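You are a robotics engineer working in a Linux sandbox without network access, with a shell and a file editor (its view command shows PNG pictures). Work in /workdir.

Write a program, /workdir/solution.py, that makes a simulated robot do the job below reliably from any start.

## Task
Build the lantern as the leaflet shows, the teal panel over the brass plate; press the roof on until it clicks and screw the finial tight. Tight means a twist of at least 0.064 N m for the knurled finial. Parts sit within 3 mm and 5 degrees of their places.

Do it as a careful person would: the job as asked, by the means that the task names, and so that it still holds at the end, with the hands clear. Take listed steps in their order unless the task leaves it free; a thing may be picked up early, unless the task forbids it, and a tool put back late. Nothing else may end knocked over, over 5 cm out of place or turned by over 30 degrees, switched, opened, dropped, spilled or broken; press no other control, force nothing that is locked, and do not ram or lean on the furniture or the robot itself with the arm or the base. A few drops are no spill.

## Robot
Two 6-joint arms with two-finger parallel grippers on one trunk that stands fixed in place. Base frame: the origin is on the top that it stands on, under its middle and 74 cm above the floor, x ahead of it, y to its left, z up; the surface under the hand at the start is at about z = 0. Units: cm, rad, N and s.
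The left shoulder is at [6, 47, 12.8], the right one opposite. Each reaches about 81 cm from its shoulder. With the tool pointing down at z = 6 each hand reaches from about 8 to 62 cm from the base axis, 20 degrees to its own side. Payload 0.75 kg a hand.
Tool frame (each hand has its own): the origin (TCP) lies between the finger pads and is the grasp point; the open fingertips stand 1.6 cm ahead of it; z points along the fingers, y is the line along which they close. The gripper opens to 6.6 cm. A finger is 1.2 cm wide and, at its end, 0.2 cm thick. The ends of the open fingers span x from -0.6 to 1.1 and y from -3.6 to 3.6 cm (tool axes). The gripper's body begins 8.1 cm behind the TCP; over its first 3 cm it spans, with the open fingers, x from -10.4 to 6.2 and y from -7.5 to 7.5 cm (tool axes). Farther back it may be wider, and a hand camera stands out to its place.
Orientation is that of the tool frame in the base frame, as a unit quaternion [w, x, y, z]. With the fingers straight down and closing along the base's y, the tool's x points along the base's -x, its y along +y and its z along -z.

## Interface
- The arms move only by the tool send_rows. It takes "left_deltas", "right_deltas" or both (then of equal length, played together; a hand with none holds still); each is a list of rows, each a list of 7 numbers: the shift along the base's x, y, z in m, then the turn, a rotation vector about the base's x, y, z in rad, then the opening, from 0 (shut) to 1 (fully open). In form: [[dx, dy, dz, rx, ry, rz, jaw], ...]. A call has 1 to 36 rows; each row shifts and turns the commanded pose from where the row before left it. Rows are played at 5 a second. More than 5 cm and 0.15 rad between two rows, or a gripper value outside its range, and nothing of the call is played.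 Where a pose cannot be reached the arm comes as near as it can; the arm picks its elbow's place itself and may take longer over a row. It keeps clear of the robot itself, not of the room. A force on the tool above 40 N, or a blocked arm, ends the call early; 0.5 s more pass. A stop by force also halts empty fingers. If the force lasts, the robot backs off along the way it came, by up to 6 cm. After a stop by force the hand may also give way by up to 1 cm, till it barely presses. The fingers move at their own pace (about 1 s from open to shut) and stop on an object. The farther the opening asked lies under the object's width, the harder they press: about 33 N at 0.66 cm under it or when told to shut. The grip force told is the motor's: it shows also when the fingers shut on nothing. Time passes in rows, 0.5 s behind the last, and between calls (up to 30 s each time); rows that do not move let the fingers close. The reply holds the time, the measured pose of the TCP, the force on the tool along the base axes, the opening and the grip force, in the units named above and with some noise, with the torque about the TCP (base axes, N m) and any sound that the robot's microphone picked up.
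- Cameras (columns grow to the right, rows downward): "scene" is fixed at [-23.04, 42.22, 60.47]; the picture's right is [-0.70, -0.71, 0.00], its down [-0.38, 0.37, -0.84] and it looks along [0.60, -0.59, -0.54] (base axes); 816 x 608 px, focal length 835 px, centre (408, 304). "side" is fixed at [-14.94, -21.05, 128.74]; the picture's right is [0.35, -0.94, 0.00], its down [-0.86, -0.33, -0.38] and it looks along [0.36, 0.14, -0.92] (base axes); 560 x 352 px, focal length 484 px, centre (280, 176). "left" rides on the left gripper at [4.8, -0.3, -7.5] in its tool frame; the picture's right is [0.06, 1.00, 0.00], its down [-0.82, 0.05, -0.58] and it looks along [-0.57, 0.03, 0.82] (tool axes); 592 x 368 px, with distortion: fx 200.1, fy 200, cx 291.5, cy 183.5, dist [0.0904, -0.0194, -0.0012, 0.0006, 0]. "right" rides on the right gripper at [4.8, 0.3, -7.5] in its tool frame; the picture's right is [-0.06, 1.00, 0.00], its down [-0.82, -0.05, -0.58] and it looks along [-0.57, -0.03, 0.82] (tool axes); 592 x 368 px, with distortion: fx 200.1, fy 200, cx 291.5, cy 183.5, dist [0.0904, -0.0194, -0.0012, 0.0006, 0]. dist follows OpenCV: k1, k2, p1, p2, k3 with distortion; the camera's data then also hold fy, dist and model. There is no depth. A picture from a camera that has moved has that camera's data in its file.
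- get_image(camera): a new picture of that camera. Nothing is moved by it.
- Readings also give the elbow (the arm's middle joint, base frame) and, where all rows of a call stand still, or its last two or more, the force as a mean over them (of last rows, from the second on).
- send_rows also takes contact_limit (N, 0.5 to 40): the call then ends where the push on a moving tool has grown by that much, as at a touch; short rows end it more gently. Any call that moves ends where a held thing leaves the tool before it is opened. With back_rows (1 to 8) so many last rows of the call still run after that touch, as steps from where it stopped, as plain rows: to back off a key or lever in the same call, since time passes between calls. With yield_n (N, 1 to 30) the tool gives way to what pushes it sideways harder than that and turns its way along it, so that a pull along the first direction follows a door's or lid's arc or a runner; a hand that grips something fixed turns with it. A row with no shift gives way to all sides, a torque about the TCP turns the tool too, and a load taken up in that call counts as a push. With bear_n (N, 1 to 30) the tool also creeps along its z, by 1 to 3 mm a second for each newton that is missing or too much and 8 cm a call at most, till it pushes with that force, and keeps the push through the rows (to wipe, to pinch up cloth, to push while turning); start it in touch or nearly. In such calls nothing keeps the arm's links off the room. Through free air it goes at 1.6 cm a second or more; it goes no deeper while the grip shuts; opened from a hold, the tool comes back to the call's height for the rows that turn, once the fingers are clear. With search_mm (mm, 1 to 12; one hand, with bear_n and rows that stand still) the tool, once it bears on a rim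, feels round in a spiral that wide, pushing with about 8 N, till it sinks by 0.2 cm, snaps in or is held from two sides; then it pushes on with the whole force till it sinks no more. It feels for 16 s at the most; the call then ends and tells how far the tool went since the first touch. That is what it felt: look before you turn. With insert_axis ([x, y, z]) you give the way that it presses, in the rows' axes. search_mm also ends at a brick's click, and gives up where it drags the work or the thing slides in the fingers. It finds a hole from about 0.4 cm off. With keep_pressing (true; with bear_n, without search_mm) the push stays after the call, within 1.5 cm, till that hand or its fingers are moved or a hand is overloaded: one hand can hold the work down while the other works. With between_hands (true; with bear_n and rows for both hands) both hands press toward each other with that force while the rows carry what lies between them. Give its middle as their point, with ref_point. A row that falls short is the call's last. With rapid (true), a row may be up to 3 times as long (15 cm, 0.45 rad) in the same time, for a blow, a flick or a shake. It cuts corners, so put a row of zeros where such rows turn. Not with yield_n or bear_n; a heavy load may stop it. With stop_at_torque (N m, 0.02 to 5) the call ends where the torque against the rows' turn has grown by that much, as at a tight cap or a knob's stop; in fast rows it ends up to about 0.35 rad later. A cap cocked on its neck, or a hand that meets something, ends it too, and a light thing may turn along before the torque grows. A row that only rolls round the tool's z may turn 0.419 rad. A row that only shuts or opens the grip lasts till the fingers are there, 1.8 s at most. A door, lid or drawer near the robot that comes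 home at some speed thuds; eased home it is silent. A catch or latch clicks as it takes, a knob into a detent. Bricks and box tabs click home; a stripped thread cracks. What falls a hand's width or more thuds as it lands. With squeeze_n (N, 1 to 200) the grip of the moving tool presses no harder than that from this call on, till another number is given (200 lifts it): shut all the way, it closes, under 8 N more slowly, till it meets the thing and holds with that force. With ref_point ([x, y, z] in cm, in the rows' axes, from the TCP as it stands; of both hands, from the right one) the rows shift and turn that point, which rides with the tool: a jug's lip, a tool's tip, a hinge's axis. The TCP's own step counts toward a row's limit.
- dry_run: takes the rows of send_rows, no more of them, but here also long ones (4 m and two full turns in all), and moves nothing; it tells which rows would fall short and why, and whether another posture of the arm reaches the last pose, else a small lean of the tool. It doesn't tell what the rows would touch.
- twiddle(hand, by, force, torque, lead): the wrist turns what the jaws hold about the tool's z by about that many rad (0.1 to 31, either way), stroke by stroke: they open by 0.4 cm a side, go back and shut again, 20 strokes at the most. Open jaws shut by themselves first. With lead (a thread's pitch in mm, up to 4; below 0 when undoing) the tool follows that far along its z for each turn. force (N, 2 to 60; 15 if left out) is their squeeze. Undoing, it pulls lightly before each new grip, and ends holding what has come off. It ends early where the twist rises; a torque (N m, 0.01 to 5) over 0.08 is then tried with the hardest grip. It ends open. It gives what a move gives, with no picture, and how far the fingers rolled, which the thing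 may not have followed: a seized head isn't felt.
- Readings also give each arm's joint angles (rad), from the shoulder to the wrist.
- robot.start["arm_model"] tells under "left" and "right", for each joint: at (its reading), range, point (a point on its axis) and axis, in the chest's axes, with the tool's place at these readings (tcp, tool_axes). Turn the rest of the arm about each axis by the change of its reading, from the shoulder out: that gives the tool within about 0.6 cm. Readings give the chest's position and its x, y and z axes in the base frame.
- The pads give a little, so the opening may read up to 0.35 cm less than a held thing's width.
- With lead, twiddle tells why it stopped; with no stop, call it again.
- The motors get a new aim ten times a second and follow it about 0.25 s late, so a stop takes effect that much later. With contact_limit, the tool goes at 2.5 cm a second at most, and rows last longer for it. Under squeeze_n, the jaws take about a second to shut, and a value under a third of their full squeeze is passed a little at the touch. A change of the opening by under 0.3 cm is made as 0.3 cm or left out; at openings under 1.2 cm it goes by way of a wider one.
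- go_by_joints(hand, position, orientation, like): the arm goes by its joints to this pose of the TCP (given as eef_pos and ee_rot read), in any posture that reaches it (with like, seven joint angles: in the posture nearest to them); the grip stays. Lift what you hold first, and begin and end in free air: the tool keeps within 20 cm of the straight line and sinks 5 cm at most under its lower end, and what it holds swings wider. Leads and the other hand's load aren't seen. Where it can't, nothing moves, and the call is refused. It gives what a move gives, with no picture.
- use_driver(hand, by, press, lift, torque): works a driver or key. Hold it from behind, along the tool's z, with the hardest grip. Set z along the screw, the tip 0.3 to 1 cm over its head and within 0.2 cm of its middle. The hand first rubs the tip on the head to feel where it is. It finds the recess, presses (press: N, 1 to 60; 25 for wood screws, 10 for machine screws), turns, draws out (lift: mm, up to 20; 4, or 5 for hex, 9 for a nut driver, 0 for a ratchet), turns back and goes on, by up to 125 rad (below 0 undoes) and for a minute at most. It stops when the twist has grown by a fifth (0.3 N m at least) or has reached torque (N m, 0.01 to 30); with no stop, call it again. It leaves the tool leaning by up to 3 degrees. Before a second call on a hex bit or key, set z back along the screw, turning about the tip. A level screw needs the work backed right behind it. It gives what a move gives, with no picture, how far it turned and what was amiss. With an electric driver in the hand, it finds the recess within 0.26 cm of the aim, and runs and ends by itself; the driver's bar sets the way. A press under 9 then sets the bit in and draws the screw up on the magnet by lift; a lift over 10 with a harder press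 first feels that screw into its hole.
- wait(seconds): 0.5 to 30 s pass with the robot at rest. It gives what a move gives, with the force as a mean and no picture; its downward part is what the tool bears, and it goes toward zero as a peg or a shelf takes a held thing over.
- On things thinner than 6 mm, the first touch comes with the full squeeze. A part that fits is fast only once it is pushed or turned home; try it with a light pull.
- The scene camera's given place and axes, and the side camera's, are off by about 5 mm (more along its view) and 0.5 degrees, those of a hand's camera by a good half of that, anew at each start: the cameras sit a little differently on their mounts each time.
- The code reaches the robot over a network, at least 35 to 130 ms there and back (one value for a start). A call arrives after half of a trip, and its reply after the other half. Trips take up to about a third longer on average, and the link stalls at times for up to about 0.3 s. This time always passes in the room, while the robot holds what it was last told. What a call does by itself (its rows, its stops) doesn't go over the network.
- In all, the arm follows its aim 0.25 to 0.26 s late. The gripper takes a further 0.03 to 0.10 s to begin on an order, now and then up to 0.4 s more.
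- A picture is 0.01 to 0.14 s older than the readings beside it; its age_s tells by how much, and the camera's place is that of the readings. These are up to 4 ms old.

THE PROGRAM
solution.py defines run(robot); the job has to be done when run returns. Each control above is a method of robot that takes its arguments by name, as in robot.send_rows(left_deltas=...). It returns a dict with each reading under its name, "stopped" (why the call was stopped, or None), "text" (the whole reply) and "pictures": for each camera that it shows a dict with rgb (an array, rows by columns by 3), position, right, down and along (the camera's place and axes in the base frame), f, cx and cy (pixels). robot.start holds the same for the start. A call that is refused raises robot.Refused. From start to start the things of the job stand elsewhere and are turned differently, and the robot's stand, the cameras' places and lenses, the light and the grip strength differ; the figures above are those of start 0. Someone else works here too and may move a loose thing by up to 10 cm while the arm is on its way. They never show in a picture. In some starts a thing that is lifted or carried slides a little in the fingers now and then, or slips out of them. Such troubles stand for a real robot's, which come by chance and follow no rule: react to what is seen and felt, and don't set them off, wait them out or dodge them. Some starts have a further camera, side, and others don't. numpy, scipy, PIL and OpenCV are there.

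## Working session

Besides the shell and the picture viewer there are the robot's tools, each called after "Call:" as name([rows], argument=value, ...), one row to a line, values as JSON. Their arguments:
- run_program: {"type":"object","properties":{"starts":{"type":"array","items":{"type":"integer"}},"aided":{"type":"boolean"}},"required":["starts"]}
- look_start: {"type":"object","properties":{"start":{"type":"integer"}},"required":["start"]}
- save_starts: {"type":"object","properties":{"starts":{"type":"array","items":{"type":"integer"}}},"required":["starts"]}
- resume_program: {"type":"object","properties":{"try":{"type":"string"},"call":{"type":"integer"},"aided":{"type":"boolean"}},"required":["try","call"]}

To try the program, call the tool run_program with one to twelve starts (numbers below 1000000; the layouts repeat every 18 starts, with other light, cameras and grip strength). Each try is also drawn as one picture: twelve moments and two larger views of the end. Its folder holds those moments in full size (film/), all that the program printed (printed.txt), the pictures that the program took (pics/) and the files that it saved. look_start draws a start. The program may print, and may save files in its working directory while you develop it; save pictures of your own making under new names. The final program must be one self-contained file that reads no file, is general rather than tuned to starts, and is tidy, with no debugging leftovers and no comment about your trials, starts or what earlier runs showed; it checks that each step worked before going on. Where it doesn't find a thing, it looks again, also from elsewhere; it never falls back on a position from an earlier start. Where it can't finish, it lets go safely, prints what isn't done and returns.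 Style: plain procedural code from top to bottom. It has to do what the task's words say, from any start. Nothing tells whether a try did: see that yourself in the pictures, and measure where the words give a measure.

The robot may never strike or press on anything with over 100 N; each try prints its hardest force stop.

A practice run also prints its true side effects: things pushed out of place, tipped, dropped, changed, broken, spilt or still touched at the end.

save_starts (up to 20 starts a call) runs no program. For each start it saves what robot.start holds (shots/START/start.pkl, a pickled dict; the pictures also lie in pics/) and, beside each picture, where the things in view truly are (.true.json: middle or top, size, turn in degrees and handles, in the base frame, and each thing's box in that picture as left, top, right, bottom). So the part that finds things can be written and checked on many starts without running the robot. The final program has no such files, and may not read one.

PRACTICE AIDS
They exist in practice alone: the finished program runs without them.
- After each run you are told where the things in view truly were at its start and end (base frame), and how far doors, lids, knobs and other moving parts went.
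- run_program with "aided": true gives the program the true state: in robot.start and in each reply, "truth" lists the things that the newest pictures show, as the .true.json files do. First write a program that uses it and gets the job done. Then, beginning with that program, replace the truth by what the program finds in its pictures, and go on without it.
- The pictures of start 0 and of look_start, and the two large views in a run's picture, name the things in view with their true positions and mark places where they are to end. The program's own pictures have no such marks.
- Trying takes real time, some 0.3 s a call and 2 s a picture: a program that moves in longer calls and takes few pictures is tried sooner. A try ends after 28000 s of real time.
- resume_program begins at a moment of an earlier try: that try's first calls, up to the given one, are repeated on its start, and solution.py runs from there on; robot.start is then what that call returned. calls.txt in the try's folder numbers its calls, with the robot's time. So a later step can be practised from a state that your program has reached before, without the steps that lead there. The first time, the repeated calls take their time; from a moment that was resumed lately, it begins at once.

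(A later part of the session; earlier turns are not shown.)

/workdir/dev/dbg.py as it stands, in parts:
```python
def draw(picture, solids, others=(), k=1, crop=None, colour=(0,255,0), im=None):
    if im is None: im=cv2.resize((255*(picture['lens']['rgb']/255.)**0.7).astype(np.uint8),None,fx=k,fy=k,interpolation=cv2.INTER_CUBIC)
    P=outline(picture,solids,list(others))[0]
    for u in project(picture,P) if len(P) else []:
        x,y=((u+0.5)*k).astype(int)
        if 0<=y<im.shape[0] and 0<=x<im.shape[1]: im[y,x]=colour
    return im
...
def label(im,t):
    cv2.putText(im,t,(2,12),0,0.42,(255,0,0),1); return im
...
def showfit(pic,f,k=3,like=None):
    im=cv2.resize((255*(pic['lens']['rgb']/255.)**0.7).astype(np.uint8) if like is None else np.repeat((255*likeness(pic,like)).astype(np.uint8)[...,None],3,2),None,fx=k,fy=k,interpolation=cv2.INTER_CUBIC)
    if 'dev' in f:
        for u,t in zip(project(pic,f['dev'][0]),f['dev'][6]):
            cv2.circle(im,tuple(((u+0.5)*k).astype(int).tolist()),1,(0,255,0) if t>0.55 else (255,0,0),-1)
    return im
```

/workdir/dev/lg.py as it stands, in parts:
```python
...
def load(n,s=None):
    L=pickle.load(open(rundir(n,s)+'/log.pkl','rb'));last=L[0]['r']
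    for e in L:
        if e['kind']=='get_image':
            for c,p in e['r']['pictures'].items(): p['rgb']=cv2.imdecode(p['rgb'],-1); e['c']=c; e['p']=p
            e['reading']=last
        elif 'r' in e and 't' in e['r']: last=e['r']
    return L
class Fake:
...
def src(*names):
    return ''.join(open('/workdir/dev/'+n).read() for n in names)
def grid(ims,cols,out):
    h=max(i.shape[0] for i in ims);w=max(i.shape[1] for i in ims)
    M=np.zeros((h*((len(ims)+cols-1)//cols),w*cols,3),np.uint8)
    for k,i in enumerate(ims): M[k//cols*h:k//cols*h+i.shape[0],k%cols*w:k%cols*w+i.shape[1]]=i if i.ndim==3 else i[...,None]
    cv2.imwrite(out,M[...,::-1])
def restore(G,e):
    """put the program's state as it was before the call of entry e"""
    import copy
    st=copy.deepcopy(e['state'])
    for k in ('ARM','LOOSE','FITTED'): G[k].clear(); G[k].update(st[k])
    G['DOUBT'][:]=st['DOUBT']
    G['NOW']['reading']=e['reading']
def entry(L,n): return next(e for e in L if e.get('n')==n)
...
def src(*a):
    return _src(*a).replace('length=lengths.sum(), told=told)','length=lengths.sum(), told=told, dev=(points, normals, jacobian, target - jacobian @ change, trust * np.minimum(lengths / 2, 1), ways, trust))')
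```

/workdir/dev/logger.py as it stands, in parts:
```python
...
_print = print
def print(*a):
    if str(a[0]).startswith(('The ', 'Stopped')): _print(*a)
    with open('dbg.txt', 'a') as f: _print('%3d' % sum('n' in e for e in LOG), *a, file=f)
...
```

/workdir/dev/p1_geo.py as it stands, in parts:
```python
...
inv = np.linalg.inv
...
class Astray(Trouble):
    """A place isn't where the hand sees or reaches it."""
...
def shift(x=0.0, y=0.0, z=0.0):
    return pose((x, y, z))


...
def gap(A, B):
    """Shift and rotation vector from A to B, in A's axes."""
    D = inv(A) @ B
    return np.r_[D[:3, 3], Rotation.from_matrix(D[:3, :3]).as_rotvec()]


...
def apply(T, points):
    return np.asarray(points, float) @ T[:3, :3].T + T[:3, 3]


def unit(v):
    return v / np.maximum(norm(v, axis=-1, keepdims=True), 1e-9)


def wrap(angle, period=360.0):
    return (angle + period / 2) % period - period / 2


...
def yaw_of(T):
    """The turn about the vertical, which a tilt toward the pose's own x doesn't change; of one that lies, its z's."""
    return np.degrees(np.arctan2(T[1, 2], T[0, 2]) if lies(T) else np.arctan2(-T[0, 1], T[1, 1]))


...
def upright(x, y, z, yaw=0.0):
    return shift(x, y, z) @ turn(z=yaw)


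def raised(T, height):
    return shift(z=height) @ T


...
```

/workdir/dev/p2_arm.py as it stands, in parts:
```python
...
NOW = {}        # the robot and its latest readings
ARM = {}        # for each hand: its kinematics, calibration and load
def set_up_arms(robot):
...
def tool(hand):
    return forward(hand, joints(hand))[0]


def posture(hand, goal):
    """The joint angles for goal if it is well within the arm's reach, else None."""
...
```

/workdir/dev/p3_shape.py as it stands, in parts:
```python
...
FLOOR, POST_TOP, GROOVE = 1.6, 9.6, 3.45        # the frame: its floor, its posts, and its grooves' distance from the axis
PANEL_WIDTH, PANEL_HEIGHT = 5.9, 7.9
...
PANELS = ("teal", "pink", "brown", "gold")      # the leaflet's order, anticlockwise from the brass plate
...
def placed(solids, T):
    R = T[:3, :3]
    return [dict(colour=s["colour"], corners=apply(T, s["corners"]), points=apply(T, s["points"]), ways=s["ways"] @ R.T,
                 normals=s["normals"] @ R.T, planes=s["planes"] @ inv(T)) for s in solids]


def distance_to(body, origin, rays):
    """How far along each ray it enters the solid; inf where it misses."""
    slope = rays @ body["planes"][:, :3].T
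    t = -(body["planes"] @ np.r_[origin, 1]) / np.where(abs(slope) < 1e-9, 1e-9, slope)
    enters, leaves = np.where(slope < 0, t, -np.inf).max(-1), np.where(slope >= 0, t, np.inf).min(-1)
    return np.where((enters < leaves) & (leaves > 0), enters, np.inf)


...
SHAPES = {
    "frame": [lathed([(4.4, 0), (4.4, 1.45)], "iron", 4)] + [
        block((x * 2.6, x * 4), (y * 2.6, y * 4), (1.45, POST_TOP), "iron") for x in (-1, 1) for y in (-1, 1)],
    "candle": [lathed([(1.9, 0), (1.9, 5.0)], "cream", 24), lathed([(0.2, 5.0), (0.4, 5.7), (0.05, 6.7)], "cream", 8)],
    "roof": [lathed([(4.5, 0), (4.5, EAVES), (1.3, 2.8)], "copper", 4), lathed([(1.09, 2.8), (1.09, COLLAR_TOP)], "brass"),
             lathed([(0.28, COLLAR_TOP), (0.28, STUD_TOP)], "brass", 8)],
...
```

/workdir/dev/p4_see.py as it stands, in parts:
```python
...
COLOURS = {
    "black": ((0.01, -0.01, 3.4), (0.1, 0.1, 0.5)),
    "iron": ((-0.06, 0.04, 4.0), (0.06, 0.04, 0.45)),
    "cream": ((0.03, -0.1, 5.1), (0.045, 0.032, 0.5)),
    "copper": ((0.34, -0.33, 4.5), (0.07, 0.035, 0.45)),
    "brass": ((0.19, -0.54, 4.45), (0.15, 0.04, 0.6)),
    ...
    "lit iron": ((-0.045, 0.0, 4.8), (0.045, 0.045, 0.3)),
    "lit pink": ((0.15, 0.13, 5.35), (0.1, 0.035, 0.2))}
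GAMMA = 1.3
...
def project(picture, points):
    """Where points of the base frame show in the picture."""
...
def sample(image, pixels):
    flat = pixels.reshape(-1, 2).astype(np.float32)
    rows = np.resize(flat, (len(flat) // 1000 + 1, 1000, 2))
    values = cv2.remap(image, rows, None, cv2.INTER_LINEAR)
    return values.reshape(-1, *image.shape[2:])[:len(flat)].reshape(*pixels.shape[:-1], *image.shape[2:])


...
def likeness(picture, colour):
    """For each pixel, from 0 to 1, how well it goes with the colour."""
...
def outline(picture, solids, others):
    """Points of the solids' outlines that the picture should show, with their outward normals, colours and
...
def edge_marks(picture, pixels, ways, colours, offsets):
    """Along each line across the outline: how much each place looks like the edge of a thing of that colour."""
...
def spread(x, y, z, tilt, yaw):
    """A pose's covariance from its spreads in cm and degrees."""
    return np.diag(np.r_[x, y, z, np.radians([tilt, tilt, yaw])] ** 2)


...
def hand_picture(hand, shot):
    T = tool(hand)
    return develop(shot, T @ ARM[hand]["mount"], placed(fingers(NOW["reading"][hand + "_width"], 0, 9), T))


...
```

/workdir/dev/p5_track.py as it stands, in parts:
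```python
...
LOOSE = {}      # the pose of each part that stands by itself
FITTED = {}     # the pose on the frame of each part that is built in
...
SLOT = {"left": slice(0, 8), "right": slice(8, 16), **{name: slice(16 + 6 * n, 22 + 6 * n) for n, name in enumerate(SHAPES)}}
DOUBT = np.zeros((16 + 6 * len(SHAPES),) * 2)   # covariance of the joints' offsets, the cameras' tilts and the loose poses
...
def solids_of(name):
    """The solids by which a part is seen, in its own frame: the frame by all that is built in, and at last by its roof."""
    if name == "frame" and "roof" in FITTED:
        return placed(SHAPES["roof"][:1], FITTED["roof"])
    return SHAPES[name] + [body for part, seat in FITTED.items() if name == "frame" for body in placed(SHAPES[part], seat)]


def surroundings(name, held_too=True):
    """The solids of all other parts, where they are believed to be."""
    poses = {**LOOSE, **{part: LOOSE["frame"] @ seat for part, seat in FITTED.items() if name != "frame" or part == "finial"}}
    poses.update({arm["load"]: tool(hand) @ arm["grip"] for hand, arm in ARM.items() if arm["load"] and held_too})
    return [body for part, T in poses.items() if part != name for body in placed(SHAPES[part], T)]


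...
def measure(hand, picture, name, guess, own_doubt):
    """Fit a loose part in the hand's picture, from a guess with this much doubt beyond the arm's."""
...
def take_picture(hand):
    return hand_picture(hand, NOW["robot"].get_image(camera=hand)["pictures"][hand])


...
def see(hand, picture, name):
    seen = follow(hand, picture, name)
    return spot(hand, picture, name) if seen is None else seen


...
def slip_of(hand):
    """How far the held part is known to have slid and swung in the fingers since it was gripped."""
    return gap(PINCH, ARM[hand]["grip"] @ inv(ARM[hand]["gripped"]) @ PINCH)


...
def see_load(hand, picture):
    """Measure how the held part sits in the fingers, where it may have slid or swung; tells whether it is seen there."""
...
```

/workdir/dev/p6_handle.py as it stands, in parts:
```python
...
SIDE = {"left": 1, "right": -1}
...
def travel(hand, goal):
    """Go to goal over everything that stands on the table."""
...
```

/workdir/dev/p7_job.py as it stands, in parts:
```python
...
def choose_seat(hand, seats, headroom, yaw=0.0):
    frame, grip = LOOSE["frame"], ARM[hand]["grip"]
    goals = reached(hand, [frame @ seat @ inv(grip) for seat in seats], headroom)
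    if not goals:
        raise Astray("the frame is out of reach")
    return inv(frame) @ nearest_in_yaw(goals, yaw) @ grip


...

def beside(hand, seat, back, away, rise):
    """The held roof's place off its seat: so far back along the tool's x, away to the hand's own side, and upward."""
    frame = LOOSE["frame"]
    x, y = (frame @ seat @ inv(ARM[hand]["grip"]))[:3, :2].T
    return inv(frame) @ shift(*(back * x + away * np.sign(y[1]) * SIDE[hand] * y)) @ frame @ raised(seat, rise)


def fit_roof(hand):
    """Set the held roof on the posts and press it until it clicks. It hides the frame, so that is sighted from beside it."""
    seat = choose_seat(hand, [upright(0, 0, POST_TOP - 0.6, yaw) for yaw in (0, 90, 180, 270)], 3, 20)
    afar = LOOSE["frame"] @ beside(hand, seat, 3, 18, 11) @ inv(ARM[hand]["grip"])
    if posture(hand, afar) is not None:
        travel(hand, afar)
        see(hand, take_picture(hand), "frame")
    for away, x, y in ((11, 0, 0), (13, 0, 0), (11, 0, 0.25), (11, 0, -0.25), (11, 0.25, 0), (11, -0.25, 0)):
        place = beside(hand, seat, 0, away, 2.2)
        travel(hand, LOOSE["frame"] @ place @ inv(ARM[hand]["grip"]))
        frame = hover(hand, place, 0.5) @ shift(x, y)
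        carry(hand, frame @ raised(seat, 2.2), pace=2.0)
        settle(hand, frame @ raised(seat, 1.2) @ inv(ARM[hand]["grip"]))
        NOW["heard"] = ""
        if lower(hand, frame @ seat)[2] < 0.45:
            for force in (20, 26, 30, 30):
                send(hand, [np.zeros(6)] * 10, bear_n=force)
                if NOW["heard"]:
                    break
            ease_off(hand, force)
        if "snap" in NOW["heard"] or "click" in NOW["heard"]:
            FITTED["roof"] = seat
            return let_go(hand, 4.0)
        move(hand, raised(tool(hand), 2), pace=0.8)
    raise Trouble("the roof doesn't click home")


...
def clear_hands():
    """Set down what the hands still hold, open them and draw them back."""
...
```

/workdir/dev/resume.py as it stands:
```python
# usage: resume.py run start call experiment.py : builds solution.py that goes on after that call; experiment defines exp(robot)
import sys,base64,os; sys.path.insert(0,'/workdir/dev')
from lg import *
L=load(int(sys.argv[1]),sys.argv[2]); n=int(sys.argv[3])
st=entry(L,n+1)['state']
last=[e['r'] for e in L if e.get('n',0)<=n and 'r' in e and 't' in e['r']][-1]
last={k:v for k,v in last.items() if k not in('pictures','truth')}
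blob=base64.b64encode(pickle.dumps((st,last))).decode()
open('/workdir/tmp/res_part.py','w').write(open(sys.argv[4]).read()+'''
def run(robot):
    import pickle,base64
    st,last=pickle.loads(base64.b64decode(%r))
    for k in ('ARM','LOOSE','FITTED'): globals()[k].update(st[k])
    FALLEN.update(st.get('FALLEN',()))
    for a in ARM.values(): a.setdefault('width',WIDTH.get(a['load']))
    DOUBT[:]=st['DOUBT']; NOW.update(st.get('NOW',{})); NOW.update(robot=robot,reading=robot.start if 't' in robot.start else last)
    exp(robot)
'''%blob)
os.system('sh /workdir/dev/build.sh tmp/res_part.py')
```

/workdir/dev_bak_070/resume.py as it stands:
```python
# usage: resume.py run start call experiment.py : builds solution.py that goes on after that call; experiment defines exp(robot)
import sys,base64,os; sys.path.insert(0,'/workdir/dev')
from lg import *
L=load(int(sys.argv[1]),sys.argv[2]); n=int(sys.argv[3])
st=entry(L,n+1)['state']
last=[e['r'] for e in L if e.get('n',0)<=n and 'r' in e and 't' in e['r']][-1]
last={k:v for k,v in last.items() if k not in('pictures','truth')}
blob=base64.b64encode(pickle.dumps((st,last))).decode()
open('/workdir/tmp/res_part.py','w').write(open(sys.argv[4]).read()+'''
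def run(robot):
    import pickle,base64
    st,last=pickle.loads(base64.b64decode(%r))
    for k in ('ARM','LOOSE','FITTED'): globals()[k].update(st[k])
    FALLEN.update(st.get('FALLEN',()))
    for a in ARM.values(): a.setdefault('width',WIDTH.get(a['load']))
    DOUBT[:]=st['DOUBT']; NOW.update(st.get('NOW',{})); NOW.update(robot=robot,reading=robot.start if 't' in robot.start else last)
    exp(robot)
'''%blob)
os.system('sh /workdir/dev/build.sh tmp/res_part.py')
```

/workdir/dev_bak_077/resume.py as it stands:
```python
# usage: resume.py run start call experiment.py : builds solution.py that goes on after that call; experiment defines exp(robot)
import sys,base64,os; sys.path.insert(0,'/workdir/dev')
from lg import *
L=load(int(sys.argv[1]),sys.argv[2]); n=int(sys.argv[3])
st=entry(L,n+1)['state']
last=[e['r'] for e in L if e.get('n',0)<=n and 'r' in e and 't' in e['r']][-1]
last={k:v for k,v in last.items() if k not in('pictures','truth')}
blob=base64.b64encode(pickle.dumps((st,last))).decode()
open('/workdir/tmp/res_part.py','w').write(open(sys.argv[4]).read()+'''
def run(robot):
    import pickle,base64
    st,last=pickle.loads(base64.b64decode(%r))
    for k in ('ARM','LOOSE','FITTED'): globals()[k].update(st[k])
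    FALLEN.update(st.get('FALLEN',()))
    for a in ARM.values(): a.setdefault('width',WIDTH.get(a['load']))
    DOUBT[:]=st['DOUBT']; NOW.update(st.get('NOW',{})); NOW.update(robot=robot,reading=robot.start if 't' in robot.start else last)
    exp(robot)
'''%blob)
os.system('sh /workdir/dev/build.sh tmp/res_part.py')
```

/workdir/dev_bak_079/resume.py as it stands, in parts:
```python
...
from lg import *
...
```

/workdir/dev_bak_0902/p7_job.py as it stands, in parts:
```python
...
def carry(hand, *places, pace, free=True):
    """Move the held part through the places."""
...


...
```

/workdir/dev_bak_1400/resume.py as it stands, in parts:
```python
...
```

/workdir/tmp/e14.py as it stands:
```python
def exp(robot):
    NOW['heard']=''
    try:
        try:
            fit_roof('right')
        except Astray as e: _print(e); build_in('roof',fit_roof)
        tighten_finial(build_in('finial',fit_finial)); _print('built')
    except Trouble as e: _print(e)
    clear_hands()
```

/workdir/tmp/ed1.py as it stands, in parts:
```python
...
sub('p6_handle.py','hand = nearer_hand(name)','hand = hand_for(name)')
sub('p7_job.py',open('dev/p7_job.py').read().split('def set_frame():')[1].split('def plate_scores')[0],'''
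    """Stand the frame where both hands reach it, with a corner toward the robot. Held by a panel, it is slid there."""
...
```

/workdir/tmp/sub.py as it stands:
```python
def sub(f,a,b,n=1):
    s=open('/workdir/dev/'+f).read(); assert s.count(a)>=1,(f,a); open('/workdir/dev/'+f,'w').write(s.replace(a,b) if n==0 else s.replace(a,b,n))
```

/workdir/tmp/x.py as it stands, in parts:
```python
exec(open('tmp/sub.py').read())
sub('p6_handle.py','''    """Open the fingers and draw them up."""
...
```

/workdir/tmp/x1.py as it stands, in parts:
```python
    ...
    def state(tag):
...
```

```bash
cd /workdir; cat > tmp/r21.py <<'E'
import sys; sys.path.insert(0,'dev')
from lg import *
exec(src('p1_geo.py','p2_arm.py','p3_shape.py','p4_see.py','p5_track.py','dbg.py'))
L=load(int(sys.argv[1]),int(sys.argv[2])); ims=[]; show=list(map(int,sys.argv[5:]))
for e in L:
    if e['kind']!='get_image' or not int(sys.argv[3])<=e['n']<=int(sys.argv[4]): continue
    set_up_arms(Fake(L[0]['r'])); restore(globals(),e); h=e['c']
    pic=hand_picture(h,e['p']); T=LOOSE['frame']
    if ARM[h]['load']: ok=see_load(h,pic)
    f=measure(h,pic,'frame',T,DOUBT[SLOT['frame'],SLOT['frame']]+spread(.25,.25,0,0,1.5))
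    R=inv(T)@tool(h)@ARM[h]['grip']; s=slip_of(h)
    print(e['n'],'F',T[:3,3],round(yaw_of(T),1),'sh %.2f %.2f'%(f['share'],f['shown']),'d',gap(T,f['pose'])[:3],'roof in F',R[:3,3],R[:2,2]*57,round(wrap(yaw_of(R),90),1),'slip',s[:3],np.degrees(s[3:]).round(1),'Fz',e['reading'][h+'_contact_force'][2])
    if e['n'] in show:
        im=showfit(pic,f,1); draw(pic,placed(SHAPES['roof'],tool(h)@ARM[h]['grip']),im=im,colour=(0,0,255)); ims.append(label(im[:230],str(e['n'])))
grid(ims,2,'tmp/a.png')
E
python tmp/r21.py 80 178 164 225 165 168 173 181 195 224; cat dev/p3_shape.py | sed -n 30,82p
```

```text
166 F [17.28 -0.13 -0.04] -44.1 sh 0.99 1.00 d [-0.14  0.05  0.  ] roof in F [17.94 -3.05 20.08] [0.09 0.2 ] -0.2 slip [ 0.01 -0.   -0.01] [-0.  0. -0.] Fz -0.2
168 F [17.28 -0.07 -0.04] -44.1 sh 0.80 0.52 d [ 0.34  0.01 -0.04] roof in F [11.08  0.   11.12] [-0.14  0.18] 0.1 slip [ 0.   -0.   -0.03] [-0.   0.2 -0. ] Fz -4.1
173 F [17.55 -0.29 -0.04] -44.4 sh 0.00 0.00 d [0. 0. 0.] roof in F [-0.3   0.04  9.48] [ 0.6  -0.07] -0.0 slip [-0.01  0.14  0.  ] [-0.   0.4 -0. ] Fz 1.2
176 F [17.55 -0.29 -0.04] -44.4 sh 0.85 0.60 d [-0.3  -0.02 -0.14] roof in F [12.88 -0.13 10.92] [-0.06  0.73] 0.1 slip [-0.02  0.12 -0.01] [-0.   0.6 -0. ] Fz -3.6
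181 F [17.47 -0.13 -0.04] -44.2 sh 0.00 0.00 d [-0.  0.  0.] roof in F [-0.18  0.06  9.6 ] [0.32 0.52] -2.5 slip [0.01 0.17 0.03] [-0.   1.5  2.7] Fz 8.9
184 F [17.47 -0.13 -0.04] -44.2 sh 0.68 0.55 d [ 0.1  -0.07 -0.02] roof in F [11.04  0.58 10.61] [-0.32  0.87] 0.1 slip [-0.    0.17  0.02] [-0.   1.7  2.8] Fz 1.0
186 F [17.47 -0.19 -0.04] -44.5 sh 0.70 0.60 d [ 0.    0.02 -0.02] roof in F [11.06  0.43 11.47] [ 0.08 -0.19] -0.4 slip [-0.    0.17  0.02] [-0.   1.7  2.8] Fz -1.1
188 F [17.48 -0.18 -0.04] -44.5 sh 0.78 0.59 d [-0.01  0.02  0.01] roof in F [11.04  0.51 11.56] [ 0.08 -0.32] -0.1 slip [0.   0.16 0.01] [-0.   1.6  2.7] Fz -2.8
190 F [17.48 -0.17 -0.04] -44.6 sh 0.77 0.51 d [-0.11  0.05 -0.07] roof in F [10.99  0.67 11.2 ] [-0.05  0.11] -0.1 slip [0.   0.16 0.01] [-0.   1.6  2.7] Fz -0.1
195 F [17.47 -0.15 -0.04] -44.5 sh 0.00 0.00 d [-0.  0.  0.] roof in F [-0.12  0.36  9.44] [0.23 3.86] 0.1 slip [-0.02 -0.02  0.04] [-0.   6.3  3.2] Fz 1.0
198 F [17.47 -0.15 -0.04] -44.5 sh 0.86 0.30 d [-0.2   0.07 -0.15] roof in F [11.03  0.57 10.72] [-0.51  0.71] 0.2 slip [-0.   -0.02 -0.  ] [0.  6.2 3.3] Fz -2.7
200 F [17.45 -0.11 -0.04] -44.5 sh 0.87 0.35 d [-0.21  0.14 -0.11] roof in F [10.78  0.96 11.45] [ 0.34 -0.62] 0.3 slip [-0.01 -0.03  0.03] [0.  6.2 3.3] Fz -2.6
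202 F [17.4   0.18 -0.04] -44.2 sh 0.91 0.33 d [ 0.05 -0.02 -0.15] roof in F [11.14  0.52 11.35] [ 0.11 -0.04] -1.1 slip [-0.   -0.03  0.02] [0.  6.2 4. ] Fz -1.9
209 F [17.42  0.2  -0.04] -44.3 sh 0.00 0.00 d [0. 0. 0.] roof in F [ 0.05 -0.05  9.46] [ 0.13 -0.34] -0.4 slip [-0.01 -0.01  0.01] [-0.   6.5  4.6] Fz 5.5
212 F [17.42  0.2  -0.04] -44.3 sh 0.90 0.32 d [-0.02  0.05 -0.11] roof in F [10.95  0.85 11.11] [-0.13  0.15] -0.3 slip [ 0.   -0.02 -0.02] [-0.   6.5  4.8] Fz -0.8
216 F [17.42  0.24 -0.04] -44.1 sh 0.00 0.00 d [ 0.  0. -0.] roof in F [0.1  0.07 9.47] [ 0.35 -0.31] 0.1 slip [ 0.01 -0.03  0.11] [0.  6.7 5. ] Fz 5.4
219 F [17.42  0.24 -0.04] -44.1 sh 0.89 0.34 d [ 0.07 -0.02 -0.12] roof in F [10.99  0.93 11.09] [-0.11  0.66] -0.3 slip [-0.01 -0.02  0.11] [0.  7.1 4.9] Fz 0.1
224 F [17.42  0.25 -0.05] -44.0 sh 0.00 0.06 d [-0.06 -0.03  0.  ] roof in F [-0.05  0.18  9.41] [ 0.03 -3.29] 1.3 slip [ 0.06 -0.05  0.16] [0.  4.3 3.8] Fz 3.3


def lathed(profile, colour, sides=20):
    """A solid with the given (radius, height) pairs round the z axis; the radii are those of its flats."""
    angles = (np.arange(sides) + 0.5) * 2 * np.pi / sides
    stretch = 2 ** 0.5 if sides == 4 else 1.005
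    return solid([(r * stretch * np.cos(a), r * stretch * np.sin(a), z) for r, z in profile for a in angles], colour)


def placed(solids, T):
    R = T[:3, :3]
    return [dict(colour=s["colour"], corners=apply(T, s["corners"]), points=apply(T, s["points"]), ways=s["ways"] @ R.T,
                 normals=s["normals"] @ R.T, planes=s["planes"] @ inv(T)) for s in solids]


def distance_to(body, origin, rays):
    """How far along each ray it enters the solid; inf where it misses."""
    slope = rays @ body["planes"][:, :3].T
    t = -(body["planes"] @ np.r_[origin, 1]) / np.where(abs(slope) < 1e-9, 1e-9, slope)
    enters, leaves = np.where(slope < 0, t, -np.inf).max(-1), np.where(slope >= 0, t, np.inf).min(-1)
    return np.where((enters < leaves) & (leaves > 0), enters, np.inf)


def fingers(width, first, last):
    """The fingers in the tool's frame, between two distances from their tips."""
    y = width / 2
    return [solid([(x, side * (y + out), TIP - d) for d in (first, last) for x, out in (
        (-0.15 - 0.36 * d, 0.1 * d), (0.83 + 0.1 * d, 0.1 * d), (0.83 + 0.205 * d, 0.2 + 0.415 * d), (-0.15, 0.2 + 0.415 * d))],
        "black") for side in (-1, 1)]


SHAPES = {
    "frame": [lathed([(4.4, 0), (4.4, 1.45)], "iron", 4)] + [
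        block((x * 2.6, x * 4), (y * 2.6, y * 4), (1.45, POST_TOP), "iron") for x in (-1, 1) for y in (-1, 1)],
    "candle": [lathed([(1.9, 0), (1.9, 5.0)], "cream", 24), lathed([(0.2, 5.0), (0.4, 5.7), (0.05, 6.7)], "cream", 8)],
    "roof": [lathed([(4.5, 0), (4.5, EAVES), (1.3, 2.8)], "copper", 4), lathed([(1.09, 2.8), (1.09, COLLAR_TOP)], "brass"),
             lathed([(0.28, COLLAR_TOP), (0.28, STUD_TOP)], "brass", 8)],
    "finial": [lathed([(1.09, 0), (1.09, 1.25), (0.3, 1.6)], "brass"),
               lathed([(0.3, 1.6), (0.65, 1.9), (0.65, 2.42), (0.1, 3.0)], "brass", 12)],
    **{name: [block((-PANEL_WIDTH / 2, PANEL_WIDTH / 2), (-0.15, 0.15), (0, PANEL_HEIGHT), name)] for name in PANELS}}
SYMMETRY = {"frame": 90, "roof": 90, **dict.fromkeys(PANELS, 180)}
LYING = {"candle": 90, "finial": 109, **dict.fromkeys(PANELS, 90)}      # the tilt at which a part rests on its side
RACK = [block((-3.7, 3.7), (-0.85, 0.85), (0, 1.3), "wood")]
GRIPPER_BODY = block((-10.4, 6.2), (-7.5, 7.5), (-20, -8.1), "black")


def resting(name, tilt):
    """The pose of a part that is tilted toward +x, with its middle over the origin and its lowest point at z = 0."""
    T = turn(y=tilt) @ turn(z=90)
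    corners = apply(T, np.vstack([body["corners"] for body in SHAPES[name]]))
    return shift(-corners[:, 0].mean(), 0, -corners[:, 2].min()) @ T
```

View /workdir/tmp/a.png

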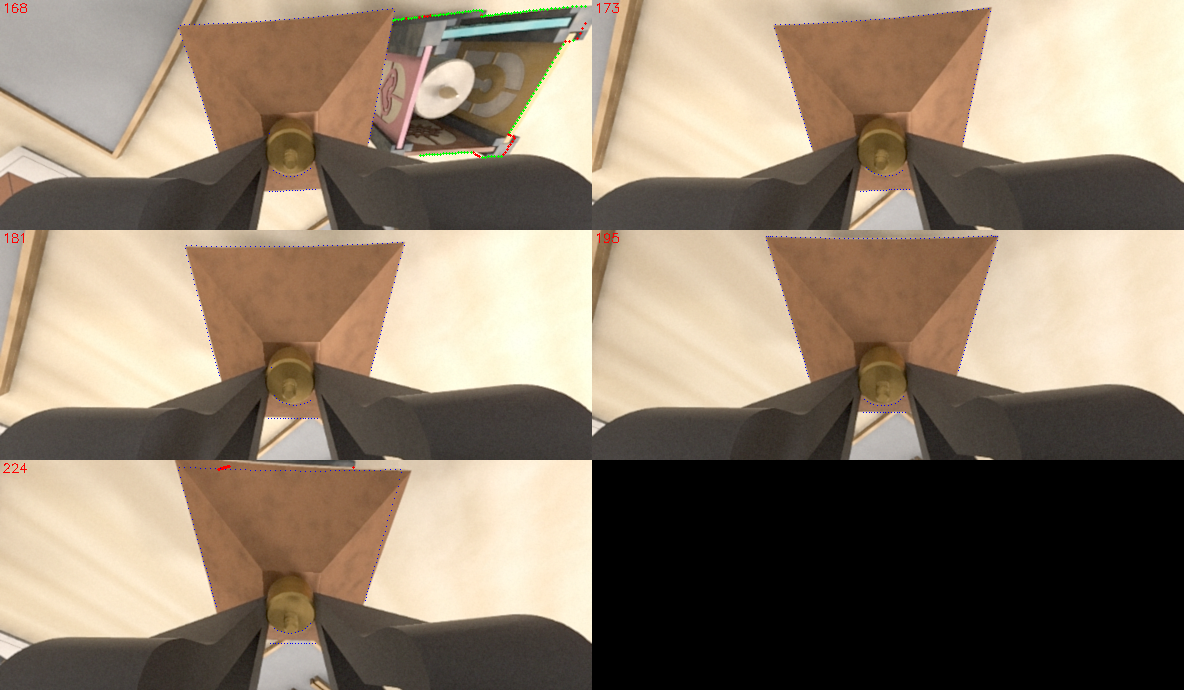

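```bash
cd /workdir; cat > tmp/r22.py <<'E'
import sys; sys.path.insert(0,'dev')
from lg import *
exec(src('p1_geo.py','p2_arm.py','p3_shape.py','p4_see.py','p5_track.py','dbg.py'))
L=load(int(sys.argv[1]),int(sys.argv[2])); ims=[]
for n in map(int,sys.argv[3:]):
    e=entry(L,n); set_up_arms(Fake(L[0]['r'])); restore(globals(),e); h=e['c']
    pic=hand_picture(h,e['p']); T=LOOSE['frame']; see_load(h,pic)
    f=measure(h,pic,'frame',T,DOUBT[SLOT['frame'],SLOT['frame']]+spread(.25,.25,0,0,1.5))
    print(n,gap(T,f['pose']),np.sqrt(np.diag(inv(f['told']+inv(f['doubt'])))),np.sqrt(np.diag(f['doubt'])))
    ims.append(label(showfit(pic,f,3)[0:540,1080:].copy(),'%d %.2f'%(n,f['share'])))
grid(ims,2,'tmp/a.png')
E
python tmp/r22.py 80 178 166 168 176 186
```

```text
166 [-0.14  0.05  0.   -0.    0.   -0.  ] [0.05 0.02 0.07 0.   0.   0.  ] [0.29 0.3  0.09 0.   0.   0.03]
168 [ 0.34  0.01 -0.04 -0.   -0.   -0.01] [0.05 0.02 0.05 0.   0.   0.  ] [0.28 0.29 0.08 0.   0.   0.03]
176 [-0.3  -0.02 -0.14 -0.   -0.    0.01] [0.05 0.02 0.05 0.   0.   0.  ] [0.29 0.29 0.08 0.   0.   0.03]
186 [ 0.    0.02 -0.02 -0.   -0.   -0.  ] [0.05 0.02 0.05 0.   0.   0.  ] [0.29 0.29 0.08 0.   0.   0.03]
```

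View /workdir/tmp/a.png

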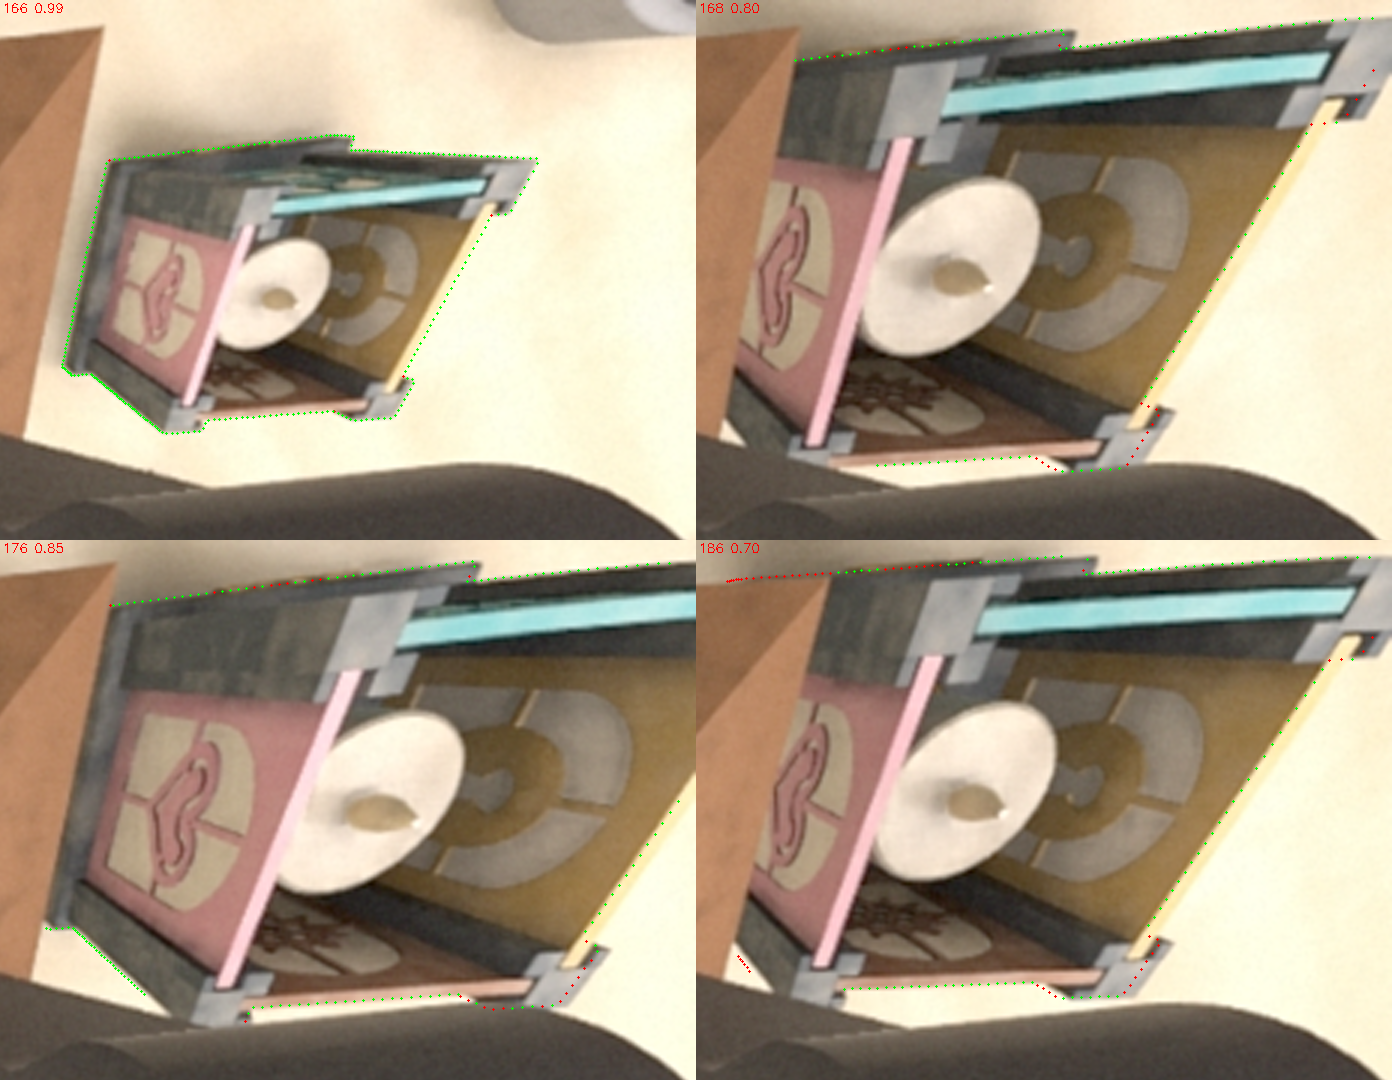

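```bash
cd /workdir; cat > tmp/r23.py <<'E'
import sys; sys.path.insert(0,'dev')
from lg import *
exec(src('p1_geo.py','p2_arm.py','p3_shape.py','p4_see.py','p5_track.py','dbg.py'))
out=[]
def slim(st): return {k:v for k,v in st.items() if k not in('pictures','truth')}
for d in sorted(glob.glob('runs/080*')):
    L=load(80,d.split('start')[1]); st=slim(L[0]['r'])
    for e in L:
        if e['kind']=='get_image' and e['state']['ARM'][e['c']]['load']=='roof':
            out.append(('roof',d,st,{k:e[k] for k in('n','c','p','reading','state')}))
pickle.dump(out,open('tmp/roofpics2.pkl','wb'))
S=out+pickle.load(open('tmp/roofpics.pkl','rb'))+[s for s in pickle.load(open('tmp/hoverpics.pkl','rb'))]
T_={n:[] for n in PANELS}; tab=[]
for k,d,st,e in S:
    set_up_arms(Fake(st)); restore(globals(),e); h=e['c']
    pic=hand_picture(h,e['p']); T=LOOSE['frame']
    f=measure(h,pic,'frame',T,DOUBT[SLOT['frame'],SLOT['frame']]+spread(.25,.25,0,0,1.5))
    if f['share']<0.85: continue
    for n in PANELS:
        if n in FITTED:
            P=apply(f['pose']@FITTED[n],[(x,0,PANEL_HEIGHT) for x in np.linspace(-2,2,9)]); u=project(pic,P); eye=pic['pose'][:3,3]
            ok=(sample(pic['clear'],u)>0.99)&~np.any([distance_to(b,eye,P-eye)<1 for b in surroundings('frame')],axis=0)
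            if ok.sum()>4: T_[n].append(np.median(sample(pic['tones'],u[ok]),axis=0))
    P,N,col,_,_=outline(pic,placed(solids_of('frame'),f['pose']),surroundings('frame')); u=project(pic,P); w=unit(project(pic,P+N/100)-u)
    tab.append(np.median(sample(pic['tones'],u+6*w),axis=0))
for n in PANELS: print(n,len(T_[n]),np.percentile(T_[n],[3,15,50,85,97],axis=0).T.round(2).tolist())
print('table',np.percentile(tab,[1,15,50,85,99],axis=0).T.round(2).tolist())
E
python tmp/r23.py
```

```text
teal 181 [[-0.65, -0.61, -0.55, -0.44, -0.36], [-0.03, 0.0, 0.06, 0.09, 0.1], [4.77, 4.94, 5.13, 5.29, 5.38]]
pink 157 [[0.13, 0.22, 0.27, 0.31, 0.34], [0.02, 0.06, 0.11, 0.14, 0.16], [4.9, 5.05, 5.18, 5.31, 5.42]]
brown 130 [[0.19, 0.21, 0.24, 0.27, 0.3], [-0.21, -0.16, -0.14, -0.12, -0.1], [4.51, 4.66, 4.85, 5.01, 5.26]]
gold 106 [[-0.04, 0.14, 0.17, 0.19, 0.22], [-0.57, -0.49, -0.44, -0.4, -0.37], [4.73, 5.07, 5.25, 5.39, 5.53]]
table [[-0.08, 0.04, 0.05, 0.07, 0.09], [-0.24, -0.19, -0.14, -0.12, -0.01], [4.81, 5.02, 5.21, 5.42, 5.55]]
```

```bash
cd /workdir; cat > tmp/r24.py <<'E'
import sys; sys.path.insert(0,'dev')
from lg import *
exec(src('p1_geo.py','p2_arm.py','p3_shape.py','p4_see.py','p5_track.py','dbg.py'))
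L=load(80,178)
for n in (168,186):
    e=entry(L,n); set_up_arms(Fake(L[0]['r'])); restore(globals(),e); h=e['c']
    pic=hand_picture(h,e['p']); T=LOOSE['frame']
    P,N,col,_,_=outline(pic,placed(solids_of('frame'),T),surroundings('frame')); m=np.flatnonzero(col=='gold'); m=m[[len(m)//2]]
    u=project(pic,P[m]); w=unit(project(pic,P[m]+N[m]/100)-u); off=np.arange(-60,61)/4
    mk=edge_marks(pic,u,w,col[m],off)[0]; ln=u[:,None]+off[:,None]*w[:,None]
    print('marks',[(o,round(float(v),2)) for o,v in zip(off,mk) if v>0.03])
    for i in range(16,100,8): print(off[i],sample(e['p']['rgb'],ln)[0,i],sample(pic['tones'],ln)[0,i],'like %.2f'%sample(likeness(pic,'gold'),ln)[0,i])
E
python tmp/r24.py
```

```text
marks [(np.float64(-6.75), 0.68), (np.float64(-1.25), 0.31)]
-11.0 [127  91  47] [ 0.24 -0.55  4.54] like 0.92
-9.0 [124  88  41] [ 0.24 -0.61  4.57] like 0.82
-7.0 [177 139  83] [ 0.16 -0.47  5.  ] like 0.89
-5.0 [254 226 155] [ 0.05 -0.38  5.4 ] like 0.46
-3.0 [252 227 158] [ 0.02 -0.34  5.45] like 0.25
-1.0 [255 241 191] [-0.05 -0.2   5.5 ] like 0.05
1.0 [255 253 216] [-0.1  -0.1   5.54] like 0.01
3.0 [255 253 218] [-0.11 -0.07  5.55] like 0.01
5.0 [255 252 220] [-0.11 -0.06  5.54] like 0.01
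7.0 [255 252 220] [-0.11 -0.06  5.54] like 0.01
9.0 [255 254 222] [-0.11 -0.06  5.55] like 0.01
marks [(np.float64(-4.75), 0.07), (np.float64(-0.25), 0.76), (np.float64(5.0), 0.2)]
-11.0 [125  90  48] [ 0.23 -0.52  4.55] like 0.97
-9.0 [122  88  43] [ 0.23 -0.57  4.53] like 0.95
-7.0 [126  91  45] [ 0.24 -0.57  4.55] like 0.94
-5.0 [131  93  49] [ 0.25 -0.56  4.58] like 0.89
-3.0 [132  95  46] [ 0.24 -0.61  4.6 ] like 0.82
-1.0 [157 119  64] [ 0.18 -0.52  4.9 ] like 0.90
1.0 [252 226 157] [ 0.05 -0.39  5.38] like 0.44
3.0 [255 234 163] [-0.01 -0.36  5.48] like 0.16
5.0 [255 247 194] [-0.07 -0.22  5.52] like 0.03
7.0 [255 255 221] [-0.12 -0.09  5.55] like 0.01
9.0 [255 255 225] [-0.12 -0.06  5.56] like 0.01
```

```bash
cd /workdir; cat > tmp/r25.py <<'E'
import sys; sys.path.insert(0,'dev')
from lg import *
exec(src('p1_geo.py','p2_arm.py','p3_shape.py','p4_see.py','p5_track.py','dbg.py'))
S=pickle.load(open('tmp/roofpics2.pkl','rb')); LG=((0.04,-0.39,5.42),(0.06,0.07,0.15))
def meas(st,e,state=None):
    set_up_arms(Fake(st)); restore(globals(),e); h=e['c']
    if state is not None: ARM[h]['offset']=state['ARM'][h]['offset']; ARM[h]['mount']=state['ARM'][h]['mount']; LOOSE['frame']=state['LOOSE']['frame']
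    pic=hand_picture(h,e['p']); T=LOOSE['frame']
    f=measure(h,pic,'frame',T,DOUBT[SLOT['frame'],SLOT['frame']]+spread(.25,.25,0,0,1.5)); return f,T,tool(h)
for d in sorted({s[1] for s in S}):
    (_,_,st,a),(_,_,_,b)=[s for s in S if s[1]==d][:2]; row=[]
    for lit in (0,1):
        COLOURS.pop('lit gold',None)
        if lit: COLOURS['lit gold']=LG
        fa,T,ta=meas(st,a,b['state']); fb,_,tb=meas(st,b)
        top=apply(fb['pose'],(0,0,POST_TOP))-apply(fa['pose'],(0,0,POST_TOP))
        row.append('%.2f %.2f near-far top %s yaw %.1f'%(fa['share'],fb['share'],top@tb[:3,:3],np.degrees(gap(fa['pose'],fb['pose'])[5])))
    print(d[-3:],' | '.join(row))
E
python tmp/r25.py
```

```text
172 0.86 0.95 near-far top [ 0.03  0.02 -0.03] yaw 0.0 | 0.86 0.95 near-far top [ 0.03  0.02 -0.03] yaw 0.0
173 0.96 0.96 near-far top [ 0.    0.16 -0.12] yaw -0.4 | 0.96 0.96 near-far top [ 0.    0.16 -0.12] yaw -0.4
174 0.85 0.99 near-far top [ 0.02 -0.08 -0.02] yaw -0.2 | 0.85 0.99 near-far top [ 0.02 -0.08 -0.02] yaw -0.2
175 0.99 0.98 near-far top [ 0.07 -0.05 -0.  ] yaw -0.4 | 0.99 0.98 near-far top [ 0.07 -0.05 -0.  ] yaw -0.4
176 0.97 0.97 near-far top [ 0.03 -0.01  0.01] yaw -0.4 | 0.97 0.97 near-far top [ 0.03 -0.01  0.01] yaw -0.4
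177 0.99 0.99 near-far top [-0.03 -0.09 -0.01] yaw -0.4 | 0.99 0.99 near-far top [-0.03 -0.09 -0.01] yaw -0.4
178 0.99 0.80 near-far top [-0.01 -0.36  0.03] yaw -0.3 | 0.99 0.94 near-far top [-0.01 -0.05  0.02] yaw -0.3
179 0.84 0.99 near-far top [-0.08 -0.   -0.02] yaw -0.2 | 0.83 0.99 near-far top [-0.08 -0.01 -0.03] yaw -0.2
180 0.91 0.98 near-far top [-0.1  -0.09 -0.01] yaw 0.1 | 0.91 0.98 near-far top [-0.1  -0.09 -0.01] yaw 0.1
181 0.98 0.99 near-far top [-0.01 -0.01 -0.04] yaw -0.3 | 0.98 0.99 near-far top [-0.01 -0.01 -0.04] yaw -0.3
182 0.90 0.98 near-far top [-0.   -0.06 -0.01] yaw -0.2 | 0.90 0.98 near-far top [-0.   -0.06 -0.01] yaw -0.2
183 0.82 0.98 near-far top [-0.04  0.03 -0.07] yaw -0.1 | 0.82 0.98 near-far top [-0.04  0.03 -0.07] yaw -0.1
```

```bash
cd /workdir; cat > tmp/ed.py <<'E'
exec(open('tmp/sub.py').read())
sub('p4_see.py','''    "lit pink":''','''    "lit gold": ((0.04, -0.39, 5.42), (0.06, 0.07, 0.15)),
    "lit pink":''')
s=open('dev/p7_job.py').read()
a=s.index('def beside('); b=s.index('        carry(hand, frame @ raised(seat, 2.2), pace=2.0)')
s=s[:a]+'''def sight_frame(hand, seat, views):
    """Look at the frame past the held roof, which hides it from above. Gives its pose in the last picture that shows it.

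    A view is how far the roof is off its seat: back along the tool's x, to the hand's own side, and upward.
    """
    frame = None
    for back, away, rise in views:
        goal = raised(LOOSE["frame"] @ seat @ inv(ARM[hand]["grip"]), rise)
        goal = shift(*(back * goal[:3, 0] + away * np.sign(goal[1, 1]) * SIDE[hand] * goal[:3, 1])) @ goal
        if posture(hand, goal) is not None:
            travel(hand, goal)
            picture = take_picture(hand)
            see_load(hand, picture)
            seen = see(hand, picture, "frame")
            frame = frame if seen is None else seen
    if frame is None:
        raise Astray("the frame isn't where it was")
    return frame


def fit_roof(hand):
    """Set the held roof on the posts and press it until it clicks; where it rides on them, try it a little to each side."""
    seat = choose_seat(hand, [upright(0, 0, POST_TOP - 0.6, yaw) for yaw in (0, 90, 180, 270)], 3, 20)
    views = [(3, 18, 11), (0, 11, 2.2)]
    for x, y in [(0, 0)] * 3 + [(0, 0.25), (0, -0.25), (0.25, 0), (-0.25, 0)] * 2:
        frame = sight_frame(hand, seat, views) @ shift(x, y)
        views.reverse()
'''+s[b:]
open('dev/p7_job.py','w').write(s)
E
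python tmp/ed.py; grep -n "def fit_roof" -A26 dev/p7_job.py; python dev/resume.py 80 178 164 tmp/e14.py; sed -n 161,167p runs/080_start178/calls.txt; grep -n "def carry" -A12 dev/p2_arm.py; grep -n "def settle" -A14 dev/p2_arm.py
```

```text
289:def fit_roof(hand):
290-    """Set the held roof on the posts and press it until it clicks; where it rides on them, try it a little to each side."""
291-    seat = choose_seat(hand, [upright(0, 0, POST_TOP - 0.6, yaw) for yaw in (0, 90, 180, 270)], 3, 20)
292-    views = [(3, 18, 11), (0, 11, 2.2)]
293-    for x, y in [(0, 0)] * 3 + [(0, 0.25), (0, -0.25), (0.25, 0), (-0.25, 0)] * 2:
294-        frame = sight_frame(hand, seat, views) @ shift(x, y)
295-        views.reverse()
296-        carry(hand, frame @ raised(seat, 2.2), pace=2.0)
297-        settle(hand, frame @ raised(seat, 1.2) @ inv(ARM[hand]["grip"]))
298-        NOW["heard"] = ""
299-        if lower(hand, frame @ seat)[2] < 0.45:
300-            for force in (20, 26, 30, 30):
301-                send(hand, [np.zeros(6)] * 10, bear_n=force)
302-                if NOW["heard"]:
303-                    break
304-            ease_off(hand, force)
305-        if "snap" in NOW["heard"] or "click" in NOW["heard"]:
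306-            FITTED["roof"] = seat
307-            return let_go(hand, 4.0)
308-        move(hand, raised(tool(hand), 2), pace=0.8)
309-    raise Trouble("the roof doesn't click home")
310-
311-
312-def wind_back(hand, q):
313-    """The roll that takes the wrist from the joint angles q to the beginning of a stroke."""
314-    return np.sign(ARM[hand]["axes"][5][2]) * q[5] - STROKE / 2
315-
161 246.6 s get_image
162 248.3 s send_rows
163 249.7 s send_rows
164 251.7 s send_rows
165 255.3 s send_rows
166 255.4 s get_image
167 257.6 s send_rows
137:def settle(hand, goal, within=0.08, tries=4, pace=3.0):
138-    """Go to goal and correct what the readings show to be left."""
139-    for _ in range(tries):
140-        stopped = move(hand, goal, pace=pace)
141-        error = world_gap(tool(hand), goal)
142-        if stopped or (norm(error[:2]) < within and abs(error[2]) < 2 * within and norm(error[3:]) < within / 10):
143-            break
144-    return stopped
145-
146-
147-def set_opening(hand, opening, squeeze=200):
148-    ARM[hand]["opening"] = opening
149-    send(hand, [np.zeros(6)] * 2, squeeze_n=squeeze)
150-
151-
```

```bash
cd /workdir; cat > tmp/ed.py <<'E'
exec(open('tmp/sub.py').read())
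sub('p7_job.py','[(0, 0)] * 3 + [(0, 0.25), (0, -0.25), (0.25, 0), (-0.25, 0)] * 2','[(0, 0)] + [(0, 0), (0, 0.25), (0, -0.25), (0.25, 0), (-0.25, 0)] * 2')
E
python tmp/ed.py; cat > tmp/e15.py <<'E'
def exp(robot):
    NOW['heard']=''; del COLOURS['lit gold']
    try:
        fit_roof('right'); _print('roof on')
    except Trouble as e: _print(e)
    clear_hands()
E
python dev/resume.py 80 178 164 tmp/e15.py
```

```text
(no output)
```

Call:
resume_program(try="080_start178", call=164)

```text
start 178: the program ran to its end; ended at 282 s after 17 calls; force stops 0; side effects: none; picture: runs/081_start178/film.png
truly, at the start (base frame, cm): lantern frame middle [30.1, -1.8, 4.8], turned -4.0 degrees; teal lantern panel middle [38.0, 21.5, 4.5], turned -90.0 degrees; pink lantern panel middle [27.7, 21.5, 4.5], turned -90.0 degrees; brown lantern panel middle [42.7, 21.4, 4.5], turned -90.0 degrees; gold lantern panel middle [32.7, 21.5, 4.5], turned -90.0 degrees; battery candle middle [26.7, -23.4, 3.9], turned -91.0 degrees; lantern roof middle [36.6, -30.6, 3.2], turned -91.0 degrees; knurled finial middle [26.1, -32.4, 2.1], turned -91.0 degrees; panel tray middle [35.4, 21.5, 0.9], turned -90.0 degrees; lantern tray middle [32.1, -29.5, 0.6], turned -91.0 degrees; fretwork lantern leaflet middle [60.4, -4.5, 13.3], turned -90.0 degrees; pink t-shirt middle [31.5, 50.7, 2.2], its own corners (two of the hem, then the upper outer ends) [[33.8, 45.7, 0.3], [30.9, 51.1, 0.2], [37.7, 54.0, 0.1], [20.0, 46.3, 0.2]], the middle of its top edge [28.0, 55.2, 0.2], 22% lying open
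truly, at the end (base frame, cm): lantern frame middle [16.6, 0.0, 4.8], turned -44.0 degrees; teal lantern panel middle [14.3, -2.4, 5.6], turned -44.0 degrees; pink lantern panel middle [19.1, -2.4, 5.6], turned 46.0 degrees; brown lantern panel middle [19.1, 2.5, 5.6], turned -44.0 degrees; gold lantern panel middle [14.2, 2.5, 5.6], turned 46.0 degrees; battery candle middle [16.7, 0.0, 5.0], turned -51.0 degrees; lantern roof middle [16.6, 0.0, 11.6], turned -44.0 degrees; knurled finial middle [26.1, -32.4, 2.1], turned -91.0 degrees; lantern tray middle [32.1, -29.5, 0.6], turned -91.0 degrees; panel tray middle [35.3, 21.5, 0.9], turned -90.0 degrees; pink t-shirt middle [31.5, 50.7, 2.2], its own corners (two of the hem, then the upper outer ends) [[33.8, 45.7, 0.3], [30.9, 51.1, 0.2], [37.7, 54.0, 0.1], [20.0, 46.3, 0.2]], the middle of its top edge [28.0, 55.2, 0.2], 22% lying open; fretwork lantern leaflet middle [60.4, -4.5, 13.3], turned -90.0 degrees
roof on
real 17 s, cpu 2 s
```

```bash
cd /workdir; cat runs/081_start178/dbg.txt; python dev/resume.py 80 178 164 tmp/e14.py
```

```text
 11   lower [ 0.11 -0.03  0.16] 
 13    [call 13: heard: snap]
 14   pressed 26 snap
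```

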